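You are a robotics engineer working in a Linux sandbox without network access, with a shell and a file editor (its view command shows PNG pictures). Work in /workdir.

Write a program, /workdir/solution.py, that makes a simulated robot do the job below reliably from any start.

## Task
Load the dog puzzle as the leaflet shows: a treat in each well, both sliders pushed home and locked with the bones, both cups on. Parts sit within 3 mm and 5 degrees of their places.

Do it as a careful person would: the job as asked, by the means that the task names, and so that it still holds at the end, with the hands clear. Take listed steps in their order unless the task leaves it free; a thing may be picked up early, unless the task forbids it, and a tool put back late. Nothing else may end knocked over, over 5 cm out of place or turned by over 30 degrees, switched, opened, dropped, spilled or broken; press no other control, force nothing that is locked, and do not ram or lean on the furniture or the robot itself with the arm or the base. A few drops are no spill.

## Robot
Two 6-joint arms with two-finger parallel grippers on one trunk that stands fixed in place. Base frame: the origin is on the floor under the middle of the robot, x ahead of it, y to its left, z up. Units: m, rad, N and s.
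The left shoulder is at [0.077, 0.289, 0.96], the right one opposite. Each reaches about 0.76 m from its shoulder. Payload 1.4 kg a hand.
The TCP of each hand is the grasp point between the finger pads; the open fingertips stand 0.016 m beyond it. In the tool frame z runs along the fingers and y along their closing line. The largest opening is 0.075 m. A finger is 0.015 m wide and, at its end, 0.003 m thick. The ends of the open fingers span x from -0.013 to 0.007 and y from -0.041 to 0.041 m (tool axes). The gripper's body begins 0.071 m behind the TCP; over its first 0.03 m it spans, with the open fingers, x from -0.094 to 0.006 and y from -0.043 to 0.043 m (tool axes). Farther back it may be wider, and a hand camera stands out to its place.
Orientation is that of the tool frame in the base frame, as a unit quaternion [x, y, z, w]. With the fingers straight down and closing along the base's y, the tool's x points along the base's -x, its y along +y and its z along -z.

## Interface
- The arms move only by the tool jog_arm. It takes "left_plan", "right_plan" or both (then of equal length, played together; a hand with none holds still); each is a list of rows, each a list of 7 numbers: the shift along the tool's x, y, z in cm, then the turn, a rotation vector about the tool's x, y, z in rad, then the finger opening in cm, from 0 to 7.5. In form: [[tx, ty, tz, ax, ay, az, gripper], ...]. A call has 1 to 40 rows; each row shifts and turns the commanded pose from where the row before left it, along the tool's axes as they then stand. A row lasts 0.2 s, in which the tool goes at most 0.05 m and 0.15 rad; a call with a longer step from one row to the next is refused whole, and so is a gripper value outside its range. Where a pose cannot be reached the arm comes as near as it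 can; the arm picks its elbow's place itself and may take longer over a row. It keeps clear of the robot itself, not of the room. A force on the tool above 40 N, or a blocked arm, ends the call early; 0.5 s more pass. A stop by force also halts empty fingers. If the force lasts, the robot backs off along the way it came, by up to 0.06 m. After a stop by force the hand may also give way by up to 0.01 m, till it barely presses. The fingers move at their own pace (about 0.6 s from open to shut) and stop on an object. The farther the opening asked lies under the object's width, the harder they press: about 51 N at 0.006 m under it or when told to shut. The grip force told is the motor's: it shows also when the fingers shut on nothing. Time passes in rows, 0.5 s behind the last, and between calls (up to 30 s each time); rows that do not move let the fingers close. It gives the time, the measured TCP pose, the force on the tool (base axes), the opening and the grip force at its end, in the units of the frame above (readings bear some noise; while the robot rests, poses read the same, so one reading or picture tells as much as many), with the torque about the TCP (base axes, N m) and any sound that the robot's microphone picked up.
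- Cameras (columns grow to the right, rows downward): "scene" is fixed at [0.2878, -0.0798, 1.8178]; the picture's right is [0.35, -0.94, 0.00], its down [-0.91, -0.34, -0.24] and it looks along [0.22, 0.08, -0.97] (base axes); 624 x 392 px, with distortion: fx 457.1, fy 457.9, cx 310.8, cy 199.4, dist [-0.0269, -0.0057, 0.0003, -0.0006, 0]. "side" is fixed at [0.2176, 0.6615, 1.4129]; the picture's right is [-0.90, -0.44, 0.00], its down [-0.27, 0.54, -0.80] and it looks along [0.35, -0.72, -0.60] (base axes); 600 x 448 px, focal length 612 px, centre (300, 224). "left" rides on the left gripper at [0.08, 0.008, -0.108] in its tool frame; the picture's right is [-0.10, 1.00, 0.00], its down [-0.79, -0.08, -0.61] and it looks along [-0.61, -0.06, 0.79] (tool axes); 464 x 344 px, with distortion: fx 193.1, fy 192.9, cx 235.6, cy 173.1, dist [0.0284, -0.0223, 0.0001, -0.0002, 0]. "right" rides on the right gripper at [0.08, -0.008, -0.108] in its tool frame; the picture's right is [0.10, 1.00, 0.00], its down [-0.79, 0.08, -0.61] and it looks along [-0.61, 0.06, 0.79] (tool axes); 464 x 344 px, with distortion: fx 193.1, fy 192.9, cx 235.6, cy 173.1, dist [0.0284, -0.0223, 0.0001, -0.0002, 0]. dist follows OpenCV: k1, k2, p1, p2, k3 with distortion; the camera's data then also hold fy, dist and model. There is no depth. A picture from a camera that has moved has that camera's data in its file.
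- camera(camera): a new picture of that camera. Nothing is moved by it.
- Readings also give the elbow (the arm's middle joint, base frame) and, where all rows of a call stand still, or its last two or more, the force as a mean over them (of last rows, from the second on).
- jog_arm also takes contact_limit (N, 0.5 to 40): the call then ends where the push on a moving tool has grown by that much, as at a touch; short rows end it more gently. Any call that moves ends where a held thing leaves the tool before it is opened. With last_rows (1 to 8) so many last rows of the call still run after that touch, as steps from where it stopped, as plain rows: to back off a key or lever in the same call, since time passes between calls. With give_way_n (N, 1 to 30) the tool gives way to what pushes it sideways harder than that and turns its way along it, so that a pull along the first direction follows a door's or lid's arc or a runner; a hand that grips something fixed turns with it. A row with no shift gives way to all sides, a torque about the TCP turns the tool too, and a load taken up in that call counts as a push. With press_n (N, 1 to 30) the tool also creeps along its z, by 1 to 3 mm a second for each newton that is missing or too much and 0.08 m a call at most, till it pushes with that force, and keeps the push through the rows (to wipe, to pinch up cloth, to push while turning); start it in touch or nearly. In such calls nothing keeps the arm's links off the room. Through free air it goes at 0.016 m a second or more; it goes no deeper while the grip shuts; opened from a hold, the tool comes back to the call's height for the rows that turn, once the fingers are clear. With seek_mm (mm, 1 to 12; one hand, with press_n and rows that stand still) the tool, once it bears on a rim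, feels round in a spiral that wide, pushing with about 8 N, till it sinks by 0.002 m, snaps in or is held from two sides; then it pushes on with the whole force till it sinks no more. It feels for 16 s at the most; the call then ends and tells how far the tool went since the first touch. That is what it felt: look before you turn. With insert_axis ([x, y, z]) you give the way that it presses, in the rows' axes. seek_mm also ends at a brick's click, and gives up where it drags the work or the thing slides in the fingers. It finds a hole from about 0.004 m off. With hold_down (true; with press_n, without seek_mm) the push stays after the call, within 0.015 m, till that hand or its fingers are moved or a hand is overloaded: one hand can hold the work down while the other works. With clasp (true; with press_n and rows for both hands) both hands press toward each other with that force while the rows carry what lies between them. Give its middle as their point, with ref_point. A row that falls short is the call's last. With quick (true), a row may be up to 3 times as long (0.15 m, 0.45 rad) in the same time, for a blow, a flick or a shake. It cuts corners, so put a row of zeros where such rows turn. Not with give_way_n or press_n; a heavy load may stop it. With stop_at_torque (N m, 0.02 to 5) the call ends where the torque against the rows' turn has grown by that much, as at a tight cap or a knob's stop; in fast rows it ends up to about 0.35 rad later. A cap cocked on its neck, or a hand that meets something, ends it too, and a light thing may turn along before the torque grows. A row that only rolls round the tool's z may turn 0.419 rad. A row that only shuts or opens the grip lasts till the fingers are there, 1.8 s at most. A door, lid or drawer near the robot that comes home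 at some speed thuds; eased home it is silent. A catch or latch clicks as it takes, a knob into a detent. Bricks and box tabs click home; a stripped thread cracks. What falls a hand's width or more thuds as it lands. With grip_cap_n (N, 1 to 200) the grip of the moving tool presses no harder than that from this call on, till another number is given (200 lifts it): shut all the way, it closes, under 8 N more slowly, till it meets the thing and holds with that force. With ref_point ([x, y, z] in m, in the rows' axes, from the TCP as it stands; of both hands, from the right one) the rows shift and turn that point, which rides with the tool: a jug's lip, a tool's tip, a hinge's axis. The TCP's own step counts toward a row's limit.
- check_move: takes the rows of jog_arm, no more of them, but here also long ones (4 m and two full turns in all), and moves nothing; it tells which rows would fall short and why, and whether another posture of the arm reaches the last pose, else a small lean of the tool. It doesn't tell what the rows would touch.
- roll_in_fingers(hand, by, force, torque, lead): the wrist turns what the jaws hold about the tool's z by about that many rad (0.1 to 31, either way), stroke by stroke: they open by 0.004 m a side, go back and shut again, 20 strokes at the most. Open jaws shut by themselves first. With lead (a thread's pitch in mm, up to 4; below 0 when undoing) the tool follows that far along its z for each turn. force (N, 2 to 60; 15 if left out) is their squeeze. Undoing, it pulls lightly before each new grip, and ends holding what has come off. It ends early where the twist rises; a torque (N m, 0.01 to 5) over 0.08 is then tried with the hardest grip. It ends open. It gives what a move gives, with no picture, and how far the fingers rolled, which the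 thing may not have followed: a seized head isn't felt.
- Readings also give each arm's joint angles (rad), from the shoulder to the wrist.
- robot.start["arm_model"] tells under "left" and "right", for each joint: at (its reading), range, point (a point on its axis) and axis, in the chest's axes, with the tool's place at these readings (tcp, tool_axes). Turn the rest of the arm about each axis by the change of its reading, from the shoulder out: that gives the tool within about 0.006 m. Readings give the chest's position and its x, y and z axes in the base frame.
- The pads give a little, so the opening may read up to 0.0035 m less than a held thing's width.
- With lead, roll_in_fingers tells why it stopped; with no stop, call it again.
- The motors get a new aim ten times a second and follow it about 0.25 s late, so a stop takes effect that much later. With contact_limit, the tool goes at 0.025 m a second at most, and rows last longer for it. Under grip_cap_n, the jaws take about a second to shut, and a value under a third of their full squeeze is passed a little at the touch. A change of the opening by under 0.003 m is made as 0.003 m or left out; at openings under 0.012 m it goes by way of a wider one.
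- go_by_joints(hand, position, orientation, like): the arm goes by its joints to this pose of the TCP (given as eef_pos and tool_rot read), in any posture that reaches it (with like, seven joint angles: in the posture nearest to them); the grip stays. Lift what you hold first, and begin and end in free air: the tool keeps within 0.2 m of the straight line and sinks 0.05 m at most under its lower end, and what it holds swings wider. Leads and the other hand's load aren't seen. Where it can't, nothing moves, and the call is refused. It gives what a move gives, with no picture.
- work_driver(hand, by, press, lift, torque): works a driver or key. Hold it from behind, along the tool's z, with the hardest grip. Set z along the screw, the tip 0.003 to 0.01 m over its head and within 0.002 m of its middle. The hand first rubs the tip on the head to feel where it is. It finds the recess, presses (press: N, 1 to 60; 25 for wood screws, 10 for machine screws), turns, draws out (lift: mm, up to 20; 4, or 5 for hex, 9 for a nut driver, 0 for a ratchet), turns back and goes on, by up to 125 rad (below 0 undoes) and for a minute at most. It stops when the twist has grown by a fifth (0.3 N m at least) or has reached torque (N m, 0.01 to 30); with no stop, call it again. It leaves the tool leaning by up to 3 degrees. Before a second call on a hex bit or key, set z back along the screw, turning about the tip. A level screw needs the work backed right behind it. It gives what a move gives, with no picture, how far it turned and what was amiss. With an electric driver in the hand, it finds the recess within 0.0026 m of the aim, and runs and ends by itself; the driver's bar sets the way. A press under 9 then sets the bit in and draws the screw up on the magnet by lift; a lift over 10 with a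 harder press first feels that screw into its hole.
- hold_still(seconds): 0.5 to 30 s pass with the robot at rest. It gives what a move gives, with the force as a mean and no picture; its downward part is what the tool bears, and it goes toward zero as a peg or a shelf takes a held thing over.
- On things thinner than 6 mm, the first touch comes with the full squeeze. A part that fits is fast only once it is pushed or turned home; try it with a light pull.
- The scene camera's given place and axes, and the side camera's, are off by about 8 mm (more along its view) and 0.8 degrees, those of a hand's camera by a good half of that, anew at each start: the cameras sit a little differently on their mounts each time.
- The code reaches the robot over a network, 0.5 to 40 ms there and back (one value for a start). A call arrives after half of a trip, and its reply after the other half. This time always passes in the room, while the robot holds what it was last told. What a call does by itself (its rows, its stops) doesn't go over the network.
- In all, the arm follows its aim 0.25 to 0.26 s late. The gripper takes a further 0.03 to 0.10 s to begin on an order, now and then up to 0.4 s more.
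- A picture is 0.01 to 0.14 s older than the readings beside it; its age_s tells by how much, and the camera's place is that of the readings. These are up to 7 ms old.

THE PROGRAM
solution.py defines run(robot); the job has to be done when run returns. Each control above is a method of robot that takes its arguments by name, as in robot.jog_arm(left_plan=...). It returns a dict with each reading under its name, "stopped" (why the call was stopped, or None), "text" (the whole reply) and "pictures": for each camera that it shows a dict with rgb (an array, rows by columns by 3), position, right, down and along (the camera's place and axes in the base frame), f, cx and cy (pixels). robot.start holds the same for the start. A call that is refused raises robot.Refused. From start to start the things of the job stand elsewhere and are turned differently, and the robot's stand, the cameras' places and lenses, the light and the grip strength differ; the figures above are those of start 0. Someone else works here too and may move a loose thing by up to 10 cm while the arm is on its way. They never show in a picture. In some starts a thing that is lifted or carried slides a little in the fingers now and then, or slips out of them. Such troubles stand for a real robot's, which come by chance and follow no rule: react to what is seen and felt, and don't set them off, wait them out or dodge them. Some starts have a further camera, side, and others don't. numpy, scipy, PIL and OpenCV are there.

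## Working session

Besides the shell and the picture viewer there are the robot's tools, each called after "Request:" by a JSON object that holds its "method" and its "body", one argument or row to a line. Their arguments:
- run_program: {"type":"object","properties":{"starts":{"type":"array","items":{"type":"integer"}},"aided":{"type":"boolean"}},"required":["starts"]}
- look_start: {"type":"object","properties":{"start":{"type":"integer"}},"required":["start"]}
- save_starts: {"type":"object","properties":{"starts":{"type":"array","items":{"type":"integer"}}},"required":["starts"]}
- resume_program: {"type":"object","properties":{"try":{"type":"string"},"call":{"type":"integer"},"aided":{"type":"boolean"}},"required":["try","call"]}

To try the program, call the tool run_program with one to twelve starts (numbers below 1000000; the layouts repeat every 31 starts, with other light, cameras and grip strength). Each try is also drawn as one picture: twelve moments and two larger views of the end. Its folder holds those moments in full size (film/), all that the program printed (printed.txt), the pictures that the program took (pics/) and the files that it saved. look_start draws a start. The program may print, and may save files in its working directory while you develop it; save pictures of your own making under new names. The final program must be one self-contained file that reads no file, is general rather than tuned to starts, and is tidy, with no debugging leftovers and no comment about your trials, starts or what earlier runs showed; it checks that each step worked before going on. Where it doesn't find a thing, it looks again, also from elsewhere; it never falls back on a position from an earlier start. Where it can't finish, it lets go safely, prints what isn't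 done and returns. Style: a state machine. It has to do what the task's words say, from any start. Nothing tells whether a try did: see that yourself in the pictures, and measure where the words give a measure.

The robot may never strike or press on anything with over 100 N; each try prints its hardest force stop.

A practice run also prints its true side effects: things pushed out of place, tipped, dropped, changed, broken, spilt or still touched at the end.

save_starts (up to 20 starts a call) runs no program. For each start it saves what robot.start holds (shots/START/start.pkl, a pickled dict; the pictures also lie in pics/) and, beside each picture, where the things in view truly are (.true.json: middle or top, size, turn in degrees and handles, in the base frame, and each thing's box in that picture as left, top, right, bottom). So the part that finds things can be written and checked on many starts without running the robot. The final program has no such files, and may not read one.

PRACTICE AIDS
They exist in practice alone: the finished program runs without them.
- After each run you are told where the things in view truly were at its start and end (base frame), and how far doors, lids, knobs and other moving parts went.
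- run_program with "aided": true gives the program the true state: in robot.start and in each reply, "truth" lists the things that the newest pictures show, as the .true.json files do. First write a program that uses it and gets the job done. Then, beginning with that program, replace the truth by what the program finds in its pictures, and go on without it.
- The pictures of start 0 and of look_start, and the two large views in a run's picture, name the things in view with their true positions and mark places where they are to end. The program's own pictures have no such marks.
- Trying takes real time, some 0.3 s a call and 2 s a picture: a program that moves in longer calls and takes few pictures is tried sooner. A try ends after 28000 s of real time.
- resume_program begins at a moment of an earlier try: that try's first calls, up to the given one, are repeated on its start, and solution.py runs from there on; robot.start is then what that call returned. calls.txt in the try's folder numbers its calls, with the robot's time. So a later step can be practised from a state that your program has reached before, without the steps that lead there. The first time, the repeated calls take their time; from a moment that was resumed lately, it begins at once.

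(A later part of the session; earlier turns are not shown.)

```bash
cd /workdir; wc -l src/*.py; ls runs | tail -20
```

```text
  153 src/10_geometry.py
  267 src/20_shapes.py
  156 src/30_picture.py
  139 src/40_finders.py
  287 src/50_arm.py
  230 src/60_world.py
  256 src/70_plan.py
  538 src/80_job.py
 2026 total
014_start19
014_start20
014_start21
014_start22
014_start8
015_start20
016_start20
017_start22
018_start23
018_start24
018_start25
019_start0
019_start14
019_start2
019_start20
019_start22
019_start26
019_start28
019_start29
019_start30
```

```bash
cd /workdir; cat src/50_arm.py src/70_plan.py
```

```text
# ---------------------------------------------------------------- the arms
# The joints, in order: turn, shoulder, elbow, wrist pitch, wrist sway, roll.

SHOULDER_OUT, UPPER_ARM, FOREARM, FOREARM_BEND, WRIST_LINK = 0.020, 0.2640, 0.2522, 0.2401, 0.0740
WRIST_TO_TCP = np.array([0.0440, 0.0, 0.1663])
JOINT_LOW = np.array([-1.8, -1.535, 0.35, -1.535, -1.535, -2.059])
JOINT_HIGH = np.array([1.8, 2.059, 3.05, 1.535, 1.535, 2.059])
STRETCHED = 1.0     # with its elbow straighter than this, an arm is moved slowly and given time to come to rest

# How a real arm differs from its readings: what to expect of each term, and how sure that is.
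OFFSET, WANDER, SAG, PLAY, STAND, MOUNT = range(6)
ERROR_MEAN = np.array([[0] * 6, [0] * 6, [0, 23, 44, 14, 17, 0], [2.9, 1.2, 0.8, 0.8, 1.5, 1.3], [0] * 6, [0] * 6]) / 1e3
ERROR_SIGMA = np.array([[25, 30, 30, 50, 30, 30], [1.5, 1.5, 2, 2.5, 2.5, 2.5], [0, 12, 20, 15, 15, 0], [0.8] * 6,
                        [15, 15, 3, 8, 8, 8], [8, 8, 8, 4, 4, 4]]) / 1e3


def forward(joints):
    turn, shoulder, elbow, pitch, sway, roll = np.moveaxis(joints, -1, 0)
    links = [(UPPER_ARM, shoulder), (FOREARM, shoulder + elbow - FOREARM_BEND), (WRIST_LINK, shoulder + elbow + pitch)]
    out = SHOULDER_OUT + sum(length * np.sin(angle) for length, angle in links)
    up = sum(length * np.cos(angle) for length, angle in links)
    matrix = about(2, turn) @ about(1, shoulder + elbow + pitch) @ about(0, sway) @ about(2, roll)
    return pose(matrix, np.stack([out * np.cos(turn), out * np.sin(turn), up], -1) + matrix @ WRIST_TO_TCP)


def inverse(frame):
    """The joints for a tool pose; beyond its reach the arm is stretched out."""
    x, y, z = np.moveaxis(frame[..., :3, 3] - frame[..., :3, :3] @ WRIST_TO_TCP, -1, 0)
    turn = np.arctan2(y, x)
    m = about(2, -turn) @ frame[..., :3, :3]
    hand = np.arctan2(m[..., 0, 2], m[..., 2, 2]) % (2 * np.pi)
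    out, up = np.hypot(x, y) - SHOULDER_OUT - WRIST_LINK * np.sin(hand), z - WRIST_LINK * np.cos(hand)
    bend = np.arccos(np.clip((out ** 2 + up ** 2 - UPPER_ARM ** 2 - FOREARM ** 2) / (2 * UPPER_ARM * FOREARM), -1, 1))
    shoulder = np.arctan2(out, up) - np.arctan2(FOREARM * np.sin(bend), UPPER_ARM + FOREARM * np.cos(bend))
    elbow = bend + FOREARM_BEND
    return np.stack([turn, shoulder, elbow, hand - shoulder - elbow, np.arcsin(np.clip(-m[..., 1, 2], -1, 1)),
                     np.arctan2(m[..., 1, 0], m[..., 1, 1])], -1)


def joint_room(joints):
    return np.minimum(joints - JOINT_LOW, JOINT_HIGH - joints).min(-1)


def joint_loads(joints):
    """The arm's own weight on each joint, up to a factor."""
    _, shoulder, elbow, pitch, sway, roll = np.moveaxis(joints, -1, 0)
    hand = shoulder + elbow + pitch
    lever = about(0, sway) @ about(2, roll) @ np.array([0.022, 0, 0.1]) + (0, 0, WRIST_LINK)
    upper, fore = UPPER_ARM * np.sin(shoulder), FOREARM * np.sin(shoulder + elbow - FOREARM_BEND)
    last = lever[..., 0] * np.cos(hand) + lever[..., 2] * np.sin(hand)
    return np.stack([0 * hand, 2.5 * upper + 1.5 * fore + 0.5 * last, 1.5 * fore + 0.5 * last, 5 * last,
                     -5 * lever[..., 1] * np.cos(hand), 0 * hand], -1)


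class Belief:
    """A Kalman filter for what no reading tells: the errors of both arms, and the board's place."""

    def __init__(self):
        self.mean = np.r_[ERROR_MEAN.ravel(), ERROR_MEAN.ravel(), 0, 0, 0]
        self.cov = np.diag(np.r_[ERROR_SIGMA.ravel(), ERROR_SIGMA.ravel(), 1, 1, 1] ** 2)
        self.of_arm = dict(zip(("left", "right"), np.arange(72).reshape(2, 6, 6)))
        self.of_board = np.arange(72, 75)

    def board(self, state=None):
        x, y, yaw = (self.mean if state is None else state)[self.of_board]
        return flat(x, y, TABLE_Z + BOARD_HEIGHT, yaw)

    def fade(self, index, kept, sigma):
        """Keep only a share of what is known about some terms."""
        self.mean[index] *= kept
        self.cov[index] *= kept
        self.cov[:, index] *= kept
        self.loosen(index, np.sqrt(1 - kept ** 2) * np.asarray(sigma))

    def loosen(self, index, sigma):
        self.cov[index, index] += np.square(sigma)

    def put_board(self, frame):
        self.fade(self.of_board, 0, (0.012, 0.012, 2 * DEG))
        self.mean[self.of_board] = *frame[:2, 3], yaw_of(frame)

    def update(self, predict, fit, noise, gate=np.inf):
        """Take in a fitted pose unless it is too surprising; predict(state) gives the pose to expect."""
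        def miss(state):
            return to_twist(inv(fit.anchor) @ fit.seen @ inv(predict(state)) @ fit.anchor)

        state = self.mean
        for _ in range(2):
            now = miss(state)
            slope = np.stack([now - miss(state + step) for step in 1e-6 * np.eye(len(state))], 1) / 1e-6
            spread = slope @ self.cov @ slope.T + noise
            news = now + slope @ (state - self.mean)
            gain = self.cov @ slope.T @ inv(spread)
            state = self.mean + gain @ news
        if news @ inv(spread) @ news > gate:
            return False
        self.mean, self.cov = state, self.cov - gain @ spread @ gain.T
        return True


class Trouble(Exception):
    """A move ended early."""


class Lag:
    """How far a joint rests short of its aim: a droop, and a friction against the way it came. Learnt on the way."""

    def __init__(self):
        self.terms = np.r_[np.zeros(6), 2.5, 7, 5, 5.5, 4, 4.5] / 1e3
        self.cov = np.diag(np.square(np.r_[1.5, 4, 4, 3, 2, 2, 1.2, 3, 3, 2, 2, 2] / 1e3))

    def of(self, heading):
        return self.terms[:6] + heading * self.terms[6:]

    def learn(self, joints, heading, lag):
        steps = inv(forward(joints)) @ forward(joints + 1e-5 * np.eye(6))
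        to_joints = inv(np.stack([to_twist(step) for step in steps], 1) / 1e-5)
        noise = to_joints @ np.diag(np.square([0.002] * 3 + [0.6 * MM] * 3)) @ to_joints.T
        noise += np.diag(np.where(heading == 0, 1, 0.002) ** 2)
        slope = np.c_[np.eye(6), np.diag(heading)]
        self.cov += np.diag(np.r_[np.full(6, 0.0004), np.full(6, 0.0001)] ** 2)
        news, spread = lag - self.of(heading), slope @ self.cov @ slope.T + noise
        gain = self.cov @ slope.T @ inv(spread) / max(1, news @ inv(spread) @ news / 10)
        self.terms += gain @ news
        self.cov -= gain @ slope @ self.cov


def eased(corners, pace):
    """Joints at even steps along a list of joints; the last steps grow ever shorter."""
    frames = forward(corners)
    lengths = [distance + 0.3 * angle + 1e-9 for distance, angle in map(apart, frames[:-1], frames[1:])]
    turns = np.abs(np.diff(corners, axis=0))
    straightening = turns[:, 2] * ramp(-corners[1:, 2], -STRETCHED - 0.35, -STRETCHED) * pace / 0.04
    along = np.r_[0, np.cumsum(np.max([lengths, 0.25 * turns.max(1), straightening], 0))]
    stops, step = [along[-1]], 0.8 * MM
    while stops[0] > 0:
        stops.insert(0, max(stops[0] - min(step, pace), 0))
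        step *= 1.8
    return np.stack([np.interp(stops, along, column) for column in corners.T], 1)


class Arm:
    """One arm. Its methods take and give true poses of the tool, as well as the belief knows them."""

    def __init__(self, robot, side, belief):
        self.robot, self.side, self.belief, self.index = robot, side, belief, belief.of_arm[side]
        self.mirror = -1 if side == "left" else 1
        points = robot.start["arm_model"][side]["point"]
        self.base = shift(np.add(robot.start["chest position"], (*points[0][:2], points[1][2])))
        self.reply = robot.start
        self.joints = self.joints_read()
        self.aim, self.aim_known = self.joints, False
        self.slack = np.zeros(6)                # where each joint lies in its play, from -1 to 1
        self.lag = Lag()
        self.top_pace = 0.04                    # the longest row
        self.opening = WIDE_OPEN
        self.mount = inv(self.base @ forward(self.joints)) @ Picture(robot.start["pictures"][side]).told

    def read(self, name):
        return self.reply[f"{self.side}_{name}"]

    def joints_read(self):
        turn, shoulder, _, elbow, pitch, sway, roll = self.read("joint angles")
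        return np.array([self.mirror * turn, shoulder, elbow, pitch, self.mirror * (sway - np.pi / 2), self.mirror * roll])

    def errors(self, state=None):
        return (self.belief.mean if state is None else state)[self.index]

    def pose(self, state=None, joints=None):
        errors, joints = self.errors(state), self.joints if joints is None else joints
        true = joints + errors[OFFSET] + errors[WANDER] + errors[SAG] * joint_loads(joints) + errors[PLAY] * self.slack
        return self.base @ from_twist(errors[STAND]) @ forward(true)

    def lens(self, state=None):
        """The hand's camera in the tool's frame."""
        return self.mount @ from_twist(self.errors(state)[MOUNT])

    def joints_for(self, frames):
        errors = self.errors()
        true = inverse(inv(self.base @ from_twist(errors[STAND])) @ frames)
        joints = unloaded = true - errors[OFFSET] - errors[WANDER] - errors[PLAY] * self.slack
        for _ in range(3):
            joints = unloaded - errors[SAG] * joint_loads(joints)
        return joints

    def reaches(self, frames, room=0.05):
        return joint_room(self.joints_for(frames)) > room

    def take(self, reply):
        self.reply, before = reply, self.joints
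        self.joints = self.joints_read()
        step = self.joints - before
        self.belief.fade(self.index[WANDER], np.exp(-norm(step) / 0.3 - 0.05), ERROR_SIGMA[WANDER])
        self.slack = np.clip(self.slack - step / ERROR_MEAN[PLAY], -1, 1)

    def jog(self, rows, **options):
        """Play rows of (turn, shift) with the present opening. Tells why they ended early, if they did."""
        plan = [[*map(float, np.r_[100 * row[3:], row[:3]]), round(100 * self.opening, 2)] for row in rows]
        self.take(self.robot.jog_arm(**{f"{self.side}_plan": plan}, **options))
        early = self.reply["stopped"] or next((key for key in self.reply if "out of reach" in key), None)
        if early:
            self.aim, self.aim_known = self.joints + self.lag.of(0), False
        return early

    def follow(self, path, pace=0.04, free=True):
        """Move through a list of joints, leading each joint by its lag and its play."""
        aims, last, lead, heading = [self.aim], self.joints, self.aim - self.joints, np.zeros(6)
        for joints in path:
            moves = np.abs(joints - last) > 0.0008
            heading, last = np.where(moves, np.sign(joints - last), heading), np.where(moves, joints, last)
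            play = np.abs(self.errors()[PLAY]) * (heading + self.slack)
            lead = np.where(moves, self.lag.of(heading) + play, lead)
            aims.append(np.clip(last + lead, JOINT_LOW + 0.003, JOINT_HIGH - 0.003))
        frames = forward(eased(np.array(aims), min(pace, self.top_pace)))
        rows = [to_twist(step) for step in inv(frames[:-1]) @ frames[1:]]
        self.aim = aims[-1]
        for first in range(0, len(rows), 40):
            early = self.jog(rows[first:first + 40])
            if early:
                self.top_pace = max(self.top_pace * (0.6 if "blocked" in early else 1), 0.012)
                raise Trouble(early)
        if len(path) > 2:
            self.slack = np.where(heading != 0, -heading, self.slack)
        if free and self.aim_known:
            self.lag.learn(self.joints, heading, self.aim - self.joints)

    def line(self, start, end):
        distance, angle = apart(start, end)
        count = int(max(distance / 0.012, angle / 0.1)) + 1
        return [self.joints_for(between(start, end, (k + 1) / count)) for k in range(count)]

    def move(self, *goals, pace=0.015, free=True):
        """Go through poses in straight lines."""
        corners = [self.pose(), *goals]
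        self.follow([joints for ends in zip(corners, corners[1:]) for joints in self.line(*ends)], pace, free)

    def miss(self, goal):
        """What the fingertips lack to be at a goal."""
        return carry(goal, PAD) - carry(self.pose(), PAD)

    def is_at(self, goal, tolerance):
        return norm(self.miss(goal) * (1, 1, 0.6)) < tolerance and apart(goal, self.pose())[1] < 1.2 * DEG

    def lower(self, *goals):
        """Come down through free air. The arm is so soft that what it lands on shows only in how high it stays."""
        if not self.reaches(goals[-1], 0.02):
            raise Trouble("the place is out of reach")
        self.move(*goals)
        if self.miss(goals[-1])[2] < -6 * MM:
            raise Trouble("something is under the hand")

    def settle(self, goal, tolerance):
        """Get to a pose close by. Friction spoils short moves, so each try comes down on it afresh."""
        aim = goal
        for _ in range(4):
            self.lower(raised(aim, 10 * MM), aim)
            if self.is_at(goal, tolerance):
                break
            aim = shift(np.clip(0.5 * self.miss(goal), -1 * MM, 1 * MM)) @ aim

    def go_by_joints(self, joints):
        """Go through free air to a pose that is given whole, after which the aim is known again."""
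        goal = self.base @ forward(joints)
        turn, shoulder, elbow, pitch, sway, roll = map(float, joints)
        self.take(self.robot.go_by_joints(
            hand=self.side, position=goal[:3, 3].tolist(), orientation=Rotation.from_matrix(goal[:3, :3]).as_quat().tolist(),
            like=[self.mirror * turn, shoulder, 0.0, elbow, pitch, np.pi / 2 + self.mirror * sway, self.mirror * roll]))
        self.aim, self.aim_known = joints, not self.reply["stopped"]

    def rest(self):
        self.take(self.robot.hold_still(seconds=1.0))

    def grip(self, opening, force=None):
        self.opening = float(np.clip(opening, 0, WIDE_OPEN))
        for _ in range(5):
            before = self.read("opening")
            self.jog([np.zeros(6)], **({"grip_cap_n": force} if force else {}))
            if min(abs(self.read("opening") - other) for other in (before, self.opening)) < 0.6 * MM:
                break

    def look(self):
        picture = Picture(self.robot.camera(camera=self.side)["pictures"][self.side])
        picture.camera = self.pose() @ self.lens()
        picture.blockers = [planes_of(piece) @ self.lens() for piece in hand_pieces(self.read("opening"))]
        return picture


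# ---------------------------------------------------------------- choosing arm, grasp and way

YAWS = np.arange(36) * 10 * DEG
TILTS = np.array([-7, 0, 7, 14, 21, 28, 35, 42, 48, 54]) * DEG
LOOSE_GRIP = 16 * MM            # how much wider than a part the fingers come down on it
LEAN = 6.5 * DEG                # how far a part is tipped on its way in
RELAY_COST = 3.0
BLOCKED_COST = 14.0
BEAM_X, BEAM_Z = 0.178, 0.885   # the robot's own stand lies behind and below these
OPEN_HAND, SHUT_HAND = hand_points(WIDE_OPEN), hand_points(0)


def closing_points(width):
    """Points of the hand as it comes down on a part, and of the fingertips on their way to it."""
    tips = [points[points[:, 2] > 5 * MM] for points in (hand_points(width), hand_points(width + LOOSE_GRIP / 2))]
    return np.vstack([hand_points(width + LOOSE_GRIP), *tips])


class Hold:
    """The ways to take a kind of part: the tool in the part's frame, for every yaw and forward tilt."""

    def __init__(self, kind, tips, width, force, release, tilts=TILTS):
        self.force = force
        self.release = release * MM     # how much the fingers open to let go
        matrices = about(2, YAWS)[:, None] @ about(1, -tilts) @ DOWNWARD
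        heights = (tips + 5.9 * np.cos(tilts) + 6.7 * np.abs(np.sin(tilts))) * MM
        self.grasps = pose(matrices, heights[:, None] * UP - matrices @ PAD)
        self.widths = np.full(len(YAWS), width * MM)
        self.costs = np.zeros((len(YAWS), 1))
        self.turns = np.where(wrap(YAWS + 0.01, kind.period or YAWS[1]) ** 2 < 0.001, 0, np.inf)
        askew = np.abs(wrap(YAWS, np.pi))
        steps = np.round(askew / YAWS[1]).astype(int)
        if kind is BONE:
            # A finger would wedge in its waist, so it is taken end to end, or across the nearer end.
            across = askew < 45 * DEG
            self.grasps[across, :, 0, 3] -= 16.5 * MM * np.sign(np.cos(YAWS[across, None]))
            self.widths = (32 * np.sin(askew) * ~across + 11 * np.cos(askew) + 13) * MM
            self.costs = np.array([2, 2.5, 4, *[np.inf] * 3, 3, 1.5, 1.2, 0])[steps, None]
        if kind in FALLEN:
            # It is set up by its handle; lengthwise it can only be fetched.
            across = askew < 45 * DEG
            self.grasps[across, :, 0, 3] += kind.handle[0]
            self.grasps[across, :, 2, 3] += np.maximum(kind.handle[2] - heights, 0)
            self.widths = np.where(across, width * MM, np.ptp(kind.corners[:, 0])) + 4 * MM * (steps % 9 > 0)
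            self.costs = np.array([0, 2, *[np.inf] * 6, 6, 4])[steps, None]
        self.leaving = np.stack([hand_points(width + self.release) for width in self.widths])[:, None]
        self.taking = np.stack([closing_points(width) for width in self.widths])[:, None]


HOLDS = {TREAT: Hold(TREAT, 2.5, 23, 6, 6), SLIDER: Hold(SLIDER, 13.5, 16.8, 35, 9),
         BONE: Hold(BONE, 32.0, 45, 35, 5), CUP: Hold(CUP, 34.0, 18.4, 35, 9)}
HOLDS.update({kind: Hold(kind, 2.5, kind.width, 6 if kind.part is TREAT else 20, 12, np.arange(-42, 55, 6) * DEG)
              for kind in FALLEN})


@dataclass
class Plan:
    cost: float
    arm: Arm
    thing: Thing
    grasp: np.ndarray
    width: float
    aside: bool = False         # whether the part is only taken out of the way


@dataclass
class Berth:
    """Somewhere to put a part down: a slot, or a free spot on the way to one."""
    frame: np.ndarray
    costs: np.ndarray           # for each turn of the part
    slot: Slot = None
    tipped: np.ndarray = None   # how a fallen part is turned up before it is let go

    def frames(self):
        """Where the part is let go, for each turn."""
        return self.frame @ pose(about(2, YAWS)) @ (np.eye(4) if self.tipped is None else self.tipped)


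def slant_of(tools):
    return np.arccos(np.clip(-tools[..., 2, 2], -1, 1))


def intrusion(points):
    """How far forward some points would have to go to be clear of the robot's stand."""
    return (np.maximum(BEAM_X - points[..., 0], 0) * ramp(-points[..., 2], -BEAM_Z - 0.01, -BEAM_Z + 0.01)).max(-1)


def stance_costs(world, arm, tools, points, skip=None):
    """How awkward each pose of the tool is: stretched, tilted or near other things."""
    lifted = tools.copy()
    lifted[..., 2, 3] = np.maximum(tools[..., 2, 3], world.ceiling() + 0.04)
    joints = arm.joints_for(tools)
    fine = (joint_room(joints) > 0.12) & arm.reaches(lifted, 0.08)
    joints, tools, points = joints[fine], tools[fine], np.broadcast_to(points, fine.shape + points.shape[-2:])[fine]
    placed = points @ tools[:, :3, :3].transpose(0, 2, 1) + tools[:, None, :3, 3]
    low, gap = placed[..., 2] < world.ceiling() - 4 * MM, np.ones(placed.shape[:-1])
    gap[low] = world.clearance(placed[low], skip)
    gap = gap.min(-1)
    heap = map_value(world.clutter, placed)
    inside = ((TABLE_Z + heap + 0.02 - placed[..., 2]) * (heap > 0)).max(-1)
    grazing = (TABLE_Z + 14 * MM - placed[..., 2]) * (points[..., 2] < -0.05)
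    costs = np.full(fine.shape, np.inf)
    costs[fine] = ((slant_of(tools) / (28 * DEG)) ** 2 + 3 * ramp(-joints[:, 2], -1.15, -0.5) ** 2
                   + 0.25 * joints[:, 5] ** 2 + 8 * ramp(arm.mirror * joints[:, 0], 0.9, 1.4)
                   + 2 * ramp(-gap, -10 * MM, -2 * MM) ** 2 + 3000 * intrusion(placed)
                   + 3000 * np.maximum(2 * MM - gap, 0) + 150 * inside + 500 * grazing.max(-1))
    return costs


def berth_costs(world, arm, berth, tools, points):
    """A part is set into a slot the less surely, the more the tool is tilted."""
    return stance_costs(world, arm, tools, points) + (berth.slot is not None) * (slant_of(tools) / (27 * DEG)) ** 4


def grasp_costs(world, arm, hold, berth):
    """What it costs to bring a part to a berth, for each grasp."""
    if berth.tipped is not None:
        costs, square = np.full(hold.grasps.shape[:2], np.inf), hold.costs[:, 0] == 0
        tools = berth.frames()[:, None, None] @ hold.grasps[square]
        costs[square] = (stance_costs(world, arm, tools, hold.leaving[square]) + berth.costs[:, None, None]).min(0)
        return costs
    costs = berth_costs(world, arm, berth, berth.frame @ hold.grasps, hold.leaving)
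    return np.min([np.roll(costs, -turn, 0) + cost for turn, cost in enumerate(berth.costs)], 0)


def release_pose(slot):
    """Where the part is when the fingers let go of it, in the board's frame."""
    height = {TREAT: slot.rim + 1 * MM, BONE: slot.rim - 9 * MM}.get(slot.kind, slot.entry[2, 3])
    return raised(slot.entry, height - slot.entry[2, 3])


def slot_berths(world, slots):
    return [Berth(world.belief.board() @ release_pose(slot), HOLDS[slot.kind].turns, slot) for slot in slots]


def free_spots(world, kind, count=5):
    """Free places on the table or the tray, near the robot's middle."""
    xs, ys = np.meshgrid(np.arange(0.28, 0.57, 0.02), np.arange(-0.32, 0.33, 0.02))
    places = np.c_[xs.ravel(), ys.ravel(), np.full(xs.size, TABLE_Z)]
    room = np.min([world.from_board(places) - 0.01, np.abs(world.from_tray(places) + 0.004), map_value(world.bare, places)]
                  + [norm(places - thing.pose[:3, 3], axis=1) - thing.kind.radius for thing in world.loose], 0) - kind.radius
    rating = np.minimum(room, 0.035) - 0.12 * norm(places[:, :2] - (0.36, 0), axis=1) + 20 * np.minimum(room - 0.02, 0)
    spots = []
    for _ in range(count):
        spots.append(world.standing(kind, shift(places[rating.argmax()])))
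        rating[norm(places - places[rating.argmax()], axis=1) < 0.07] = -np.inf
    return spots


def righting_berths(world, kind):
    """Free spots, on which a fallen part is let go so far turned up that it settles on its foot."""
    berths = []
    for rank, angle in enumerate(kind.ways_up):
        tipped = pose(about(1, -angle))
        corners = carry(tipped, kind.corners)
        height = max(-corners[:, 2].min(), 11.5 * MM - carry(tipped, kind.handle)[2])
        tipped = shift(-corners[:, 0].mean(), 0, height) @ tipped
        berths += [Berth(spot, np.full(len(YAWS), 2.0 * rank), tipped=tipped) for spot in free_spots(world, kind, 3)]
    return berths


def spot_berths(world, arms, kind, onward, relay_cost):
    """Free spots, with what it costs to take the part from there to one of the onward berths."""
    hold, berths = HOLDS[kind], []
    rest = {arm: np.min([grasp_costs(world, arm, hold, berth) for berth in onward], 0) if onward else 0 for arm in arms}
    for spot in free_spots(world, kind):
        there = {arm: stance_costs(world, arm, spot @ hold.grasps, hold.taking) for arm in arms}
        costs = [min((np.roll(there[arm], -turn, 0) + hold.costs + rest[arm]).min() for arm in arms)
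                 for turn in range(len(YAWS))]
        berths.append(Berth(spot, relay_cost + np.minimum(costs, 100)))
    return berths


def best_plan(world, arms, things, berths, inertia=1.0):
    """The best arm, part and grasp by which to get a part to one of the berths."""
    hold, plans = HOLDS[things[0].kind], []
    for arm in arms:
        rest = hold.costs + np.min([grasp_costs(world, arm, hold, berth) for berth in berths], 0)
        for thing in things:
            tools = thing.pose @ hold.grasps

            def unlike(other):
                return np.minimum(norm(tools[..., :3, :3] - other[:3, :3], axis=(-2, -1)), 0.5) / 0.5

            costs = (rest + stance_costs(world, arm, tools, hold.taking, thing) + 8 * max(0.7 - thing.score, 0)
                     + inertia * (0.3 * unlike(arm.pose()) + 10 * min(gap_between(thing.pose, arm.pose()), 0.06))
                     + sum(4 - 2.5 * unlike(snag) for snag in world.snags if gap_between(snag, thing.pose) < 0.025))
            yaw, tilt = np.unravel_index(costs.argmin(), costs.shape)
            plans.append(Plan(costs.min(), arm, thing, hold.grasps[yaw, tilt], hold.widths[yaw]))
    return min(plans, key=lambda plan: plan.cost)


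def make_way(world, arms, plan, berths):
    """Where a neighbour blocks the planned grasp, a plan to set that neighbour aside."""
    best = plan
    for other in [thing for thing in world.loose if 0 < gap_between(thing.pose, plan.thing.pose) < 0.18]:
        world.loose.remove(other)
        cost_without = best_plan(world, arms, [plan.thing], berths).cost
        world.loose.append(other)
        if cost_without < plan.cost - 4:
            aside = best_plan(world, arms, [other], spot_berths(world, arms, other.kind, [], 0))
            aside.cost, aside.aside = aside.cost + cost_without, True
            best = min(best, aside, key=lambda plan: plan.cost)
    return best


def way_in(slot, target, direction, lean):
    """Poses of a part that dips its leading edge into its place, slides up to the wall and is laid level."""
    edge = target[:3, 3] + (slot.kind.pieces[0] @ target[:3, :3].T @ direction).max() * direction
    floor, play = target[2, 3], np.sign(lean) * MM
    steps = [(lean, -3 * play, slot.rim + 5 * MM), (lean, -3 * play, slot.rim - 3 * MM),
             (lean, 3.2 * play, slot.rim - 3.5 * MM), (0, 3.2 * play, slot.rim - 5.5 * MM), (0, play, floor - 2.5 * MM)]
    return [pose(rot(angle * np.cross(UP, direction)), edge + ahead * direction + (height - floor) * UP) @ shift(-edge) @ target
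            for angle, ahead, height in steps]


def viewpoint(world, arms, near_arm, place, distance, slant, earlier):
    """An arm and a pose from which its camera looks down on a place at some slant, away from earlier viewpoints."""
    matrices = (about(2, YAWS)[:, None] @ about(1, -TILTS) @ DOWNWARD)[:, :, None]
    sights = np.array([[0.04, 0, distance], [0.015, 0, distance]])
    tools = pose(matrices.repeat(2, 2), place - (matrices @ sights[..., None])[..., 0])
    tools[..., 2, 3] += np.maximum(world.ceiling() + 0.004 - (tools[..., 2, :3] @ OPEN_HAND.T).min(-1) - tools[..., 2, 3], 0)
    costs = []
    for arm in arms:
        rays = unit((tools @ arm.lens())[..., :3, 3] - place)
        turn = norm(tools[..., :3, :3] - arm.pose()[:3, :3], axis=(-2, -1))
        costs.append(stance_costs(world, arm, tools, OPEN_HAND) + ((np.arccos(rays[..., 2]) - slant) / (18 * DEG)) ** 2
                     + (0.6 * turn if arm is near_arm else 3)
                     + sum(6 * ramp(-norm(rays - unit(eye - place), axis=-1), -0.35, -0.1) for eye in earlier))
    index, *which = np.unravel_index(np.argmin(costs), np.shape(costs))
    return (arms[index], tools[tuple(which)]) if np.min(costs) < 30 else None


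def high_road(arm, goal, points, ceiling):
    """Joints for a way to the goal on which the given points of the tool stay above the ceiling and off the stand."""
    def above(frame):
        frame = raised(frame, max(0, ceiling - carry(frame, points)[:, 2].min()))
        return shift(intrusion(carry(frame, points)), 0, 0) @ frame

    def outward_of(frame):
        return (frame - arm.base)[:3, 3] * (1, 1, 0)

    start = arm.pose()
    ends = [above(start), above(goal)]
    if gap_between(start, goal) > 0.1:
        radius = np.clip(min(norm(outward_of(end)) for end in ends), 0.36, 0.52)
        drawn_in = [shift(-unit(outward_of(end)) * max(0, norm(outward_of(end)) - radius)) @ end for end in ends]
        ends[1:1] = [frame for frame in drawn_in if arm.reaches(frame)]
    path = arm.line(start, ends[0])
    corners = arm.joints_for(np.array(ends))
    for first, last in zip(corners, corners[1:]):
        for joints in np.linspace(first, last, int(np.abs(last - first).max() / 0.07) + 2)[1:]:
            path.append(arm.joints_for(above(arm.pose(joints=joints))))
    return path + arm.line(ends[-1], goal)
```

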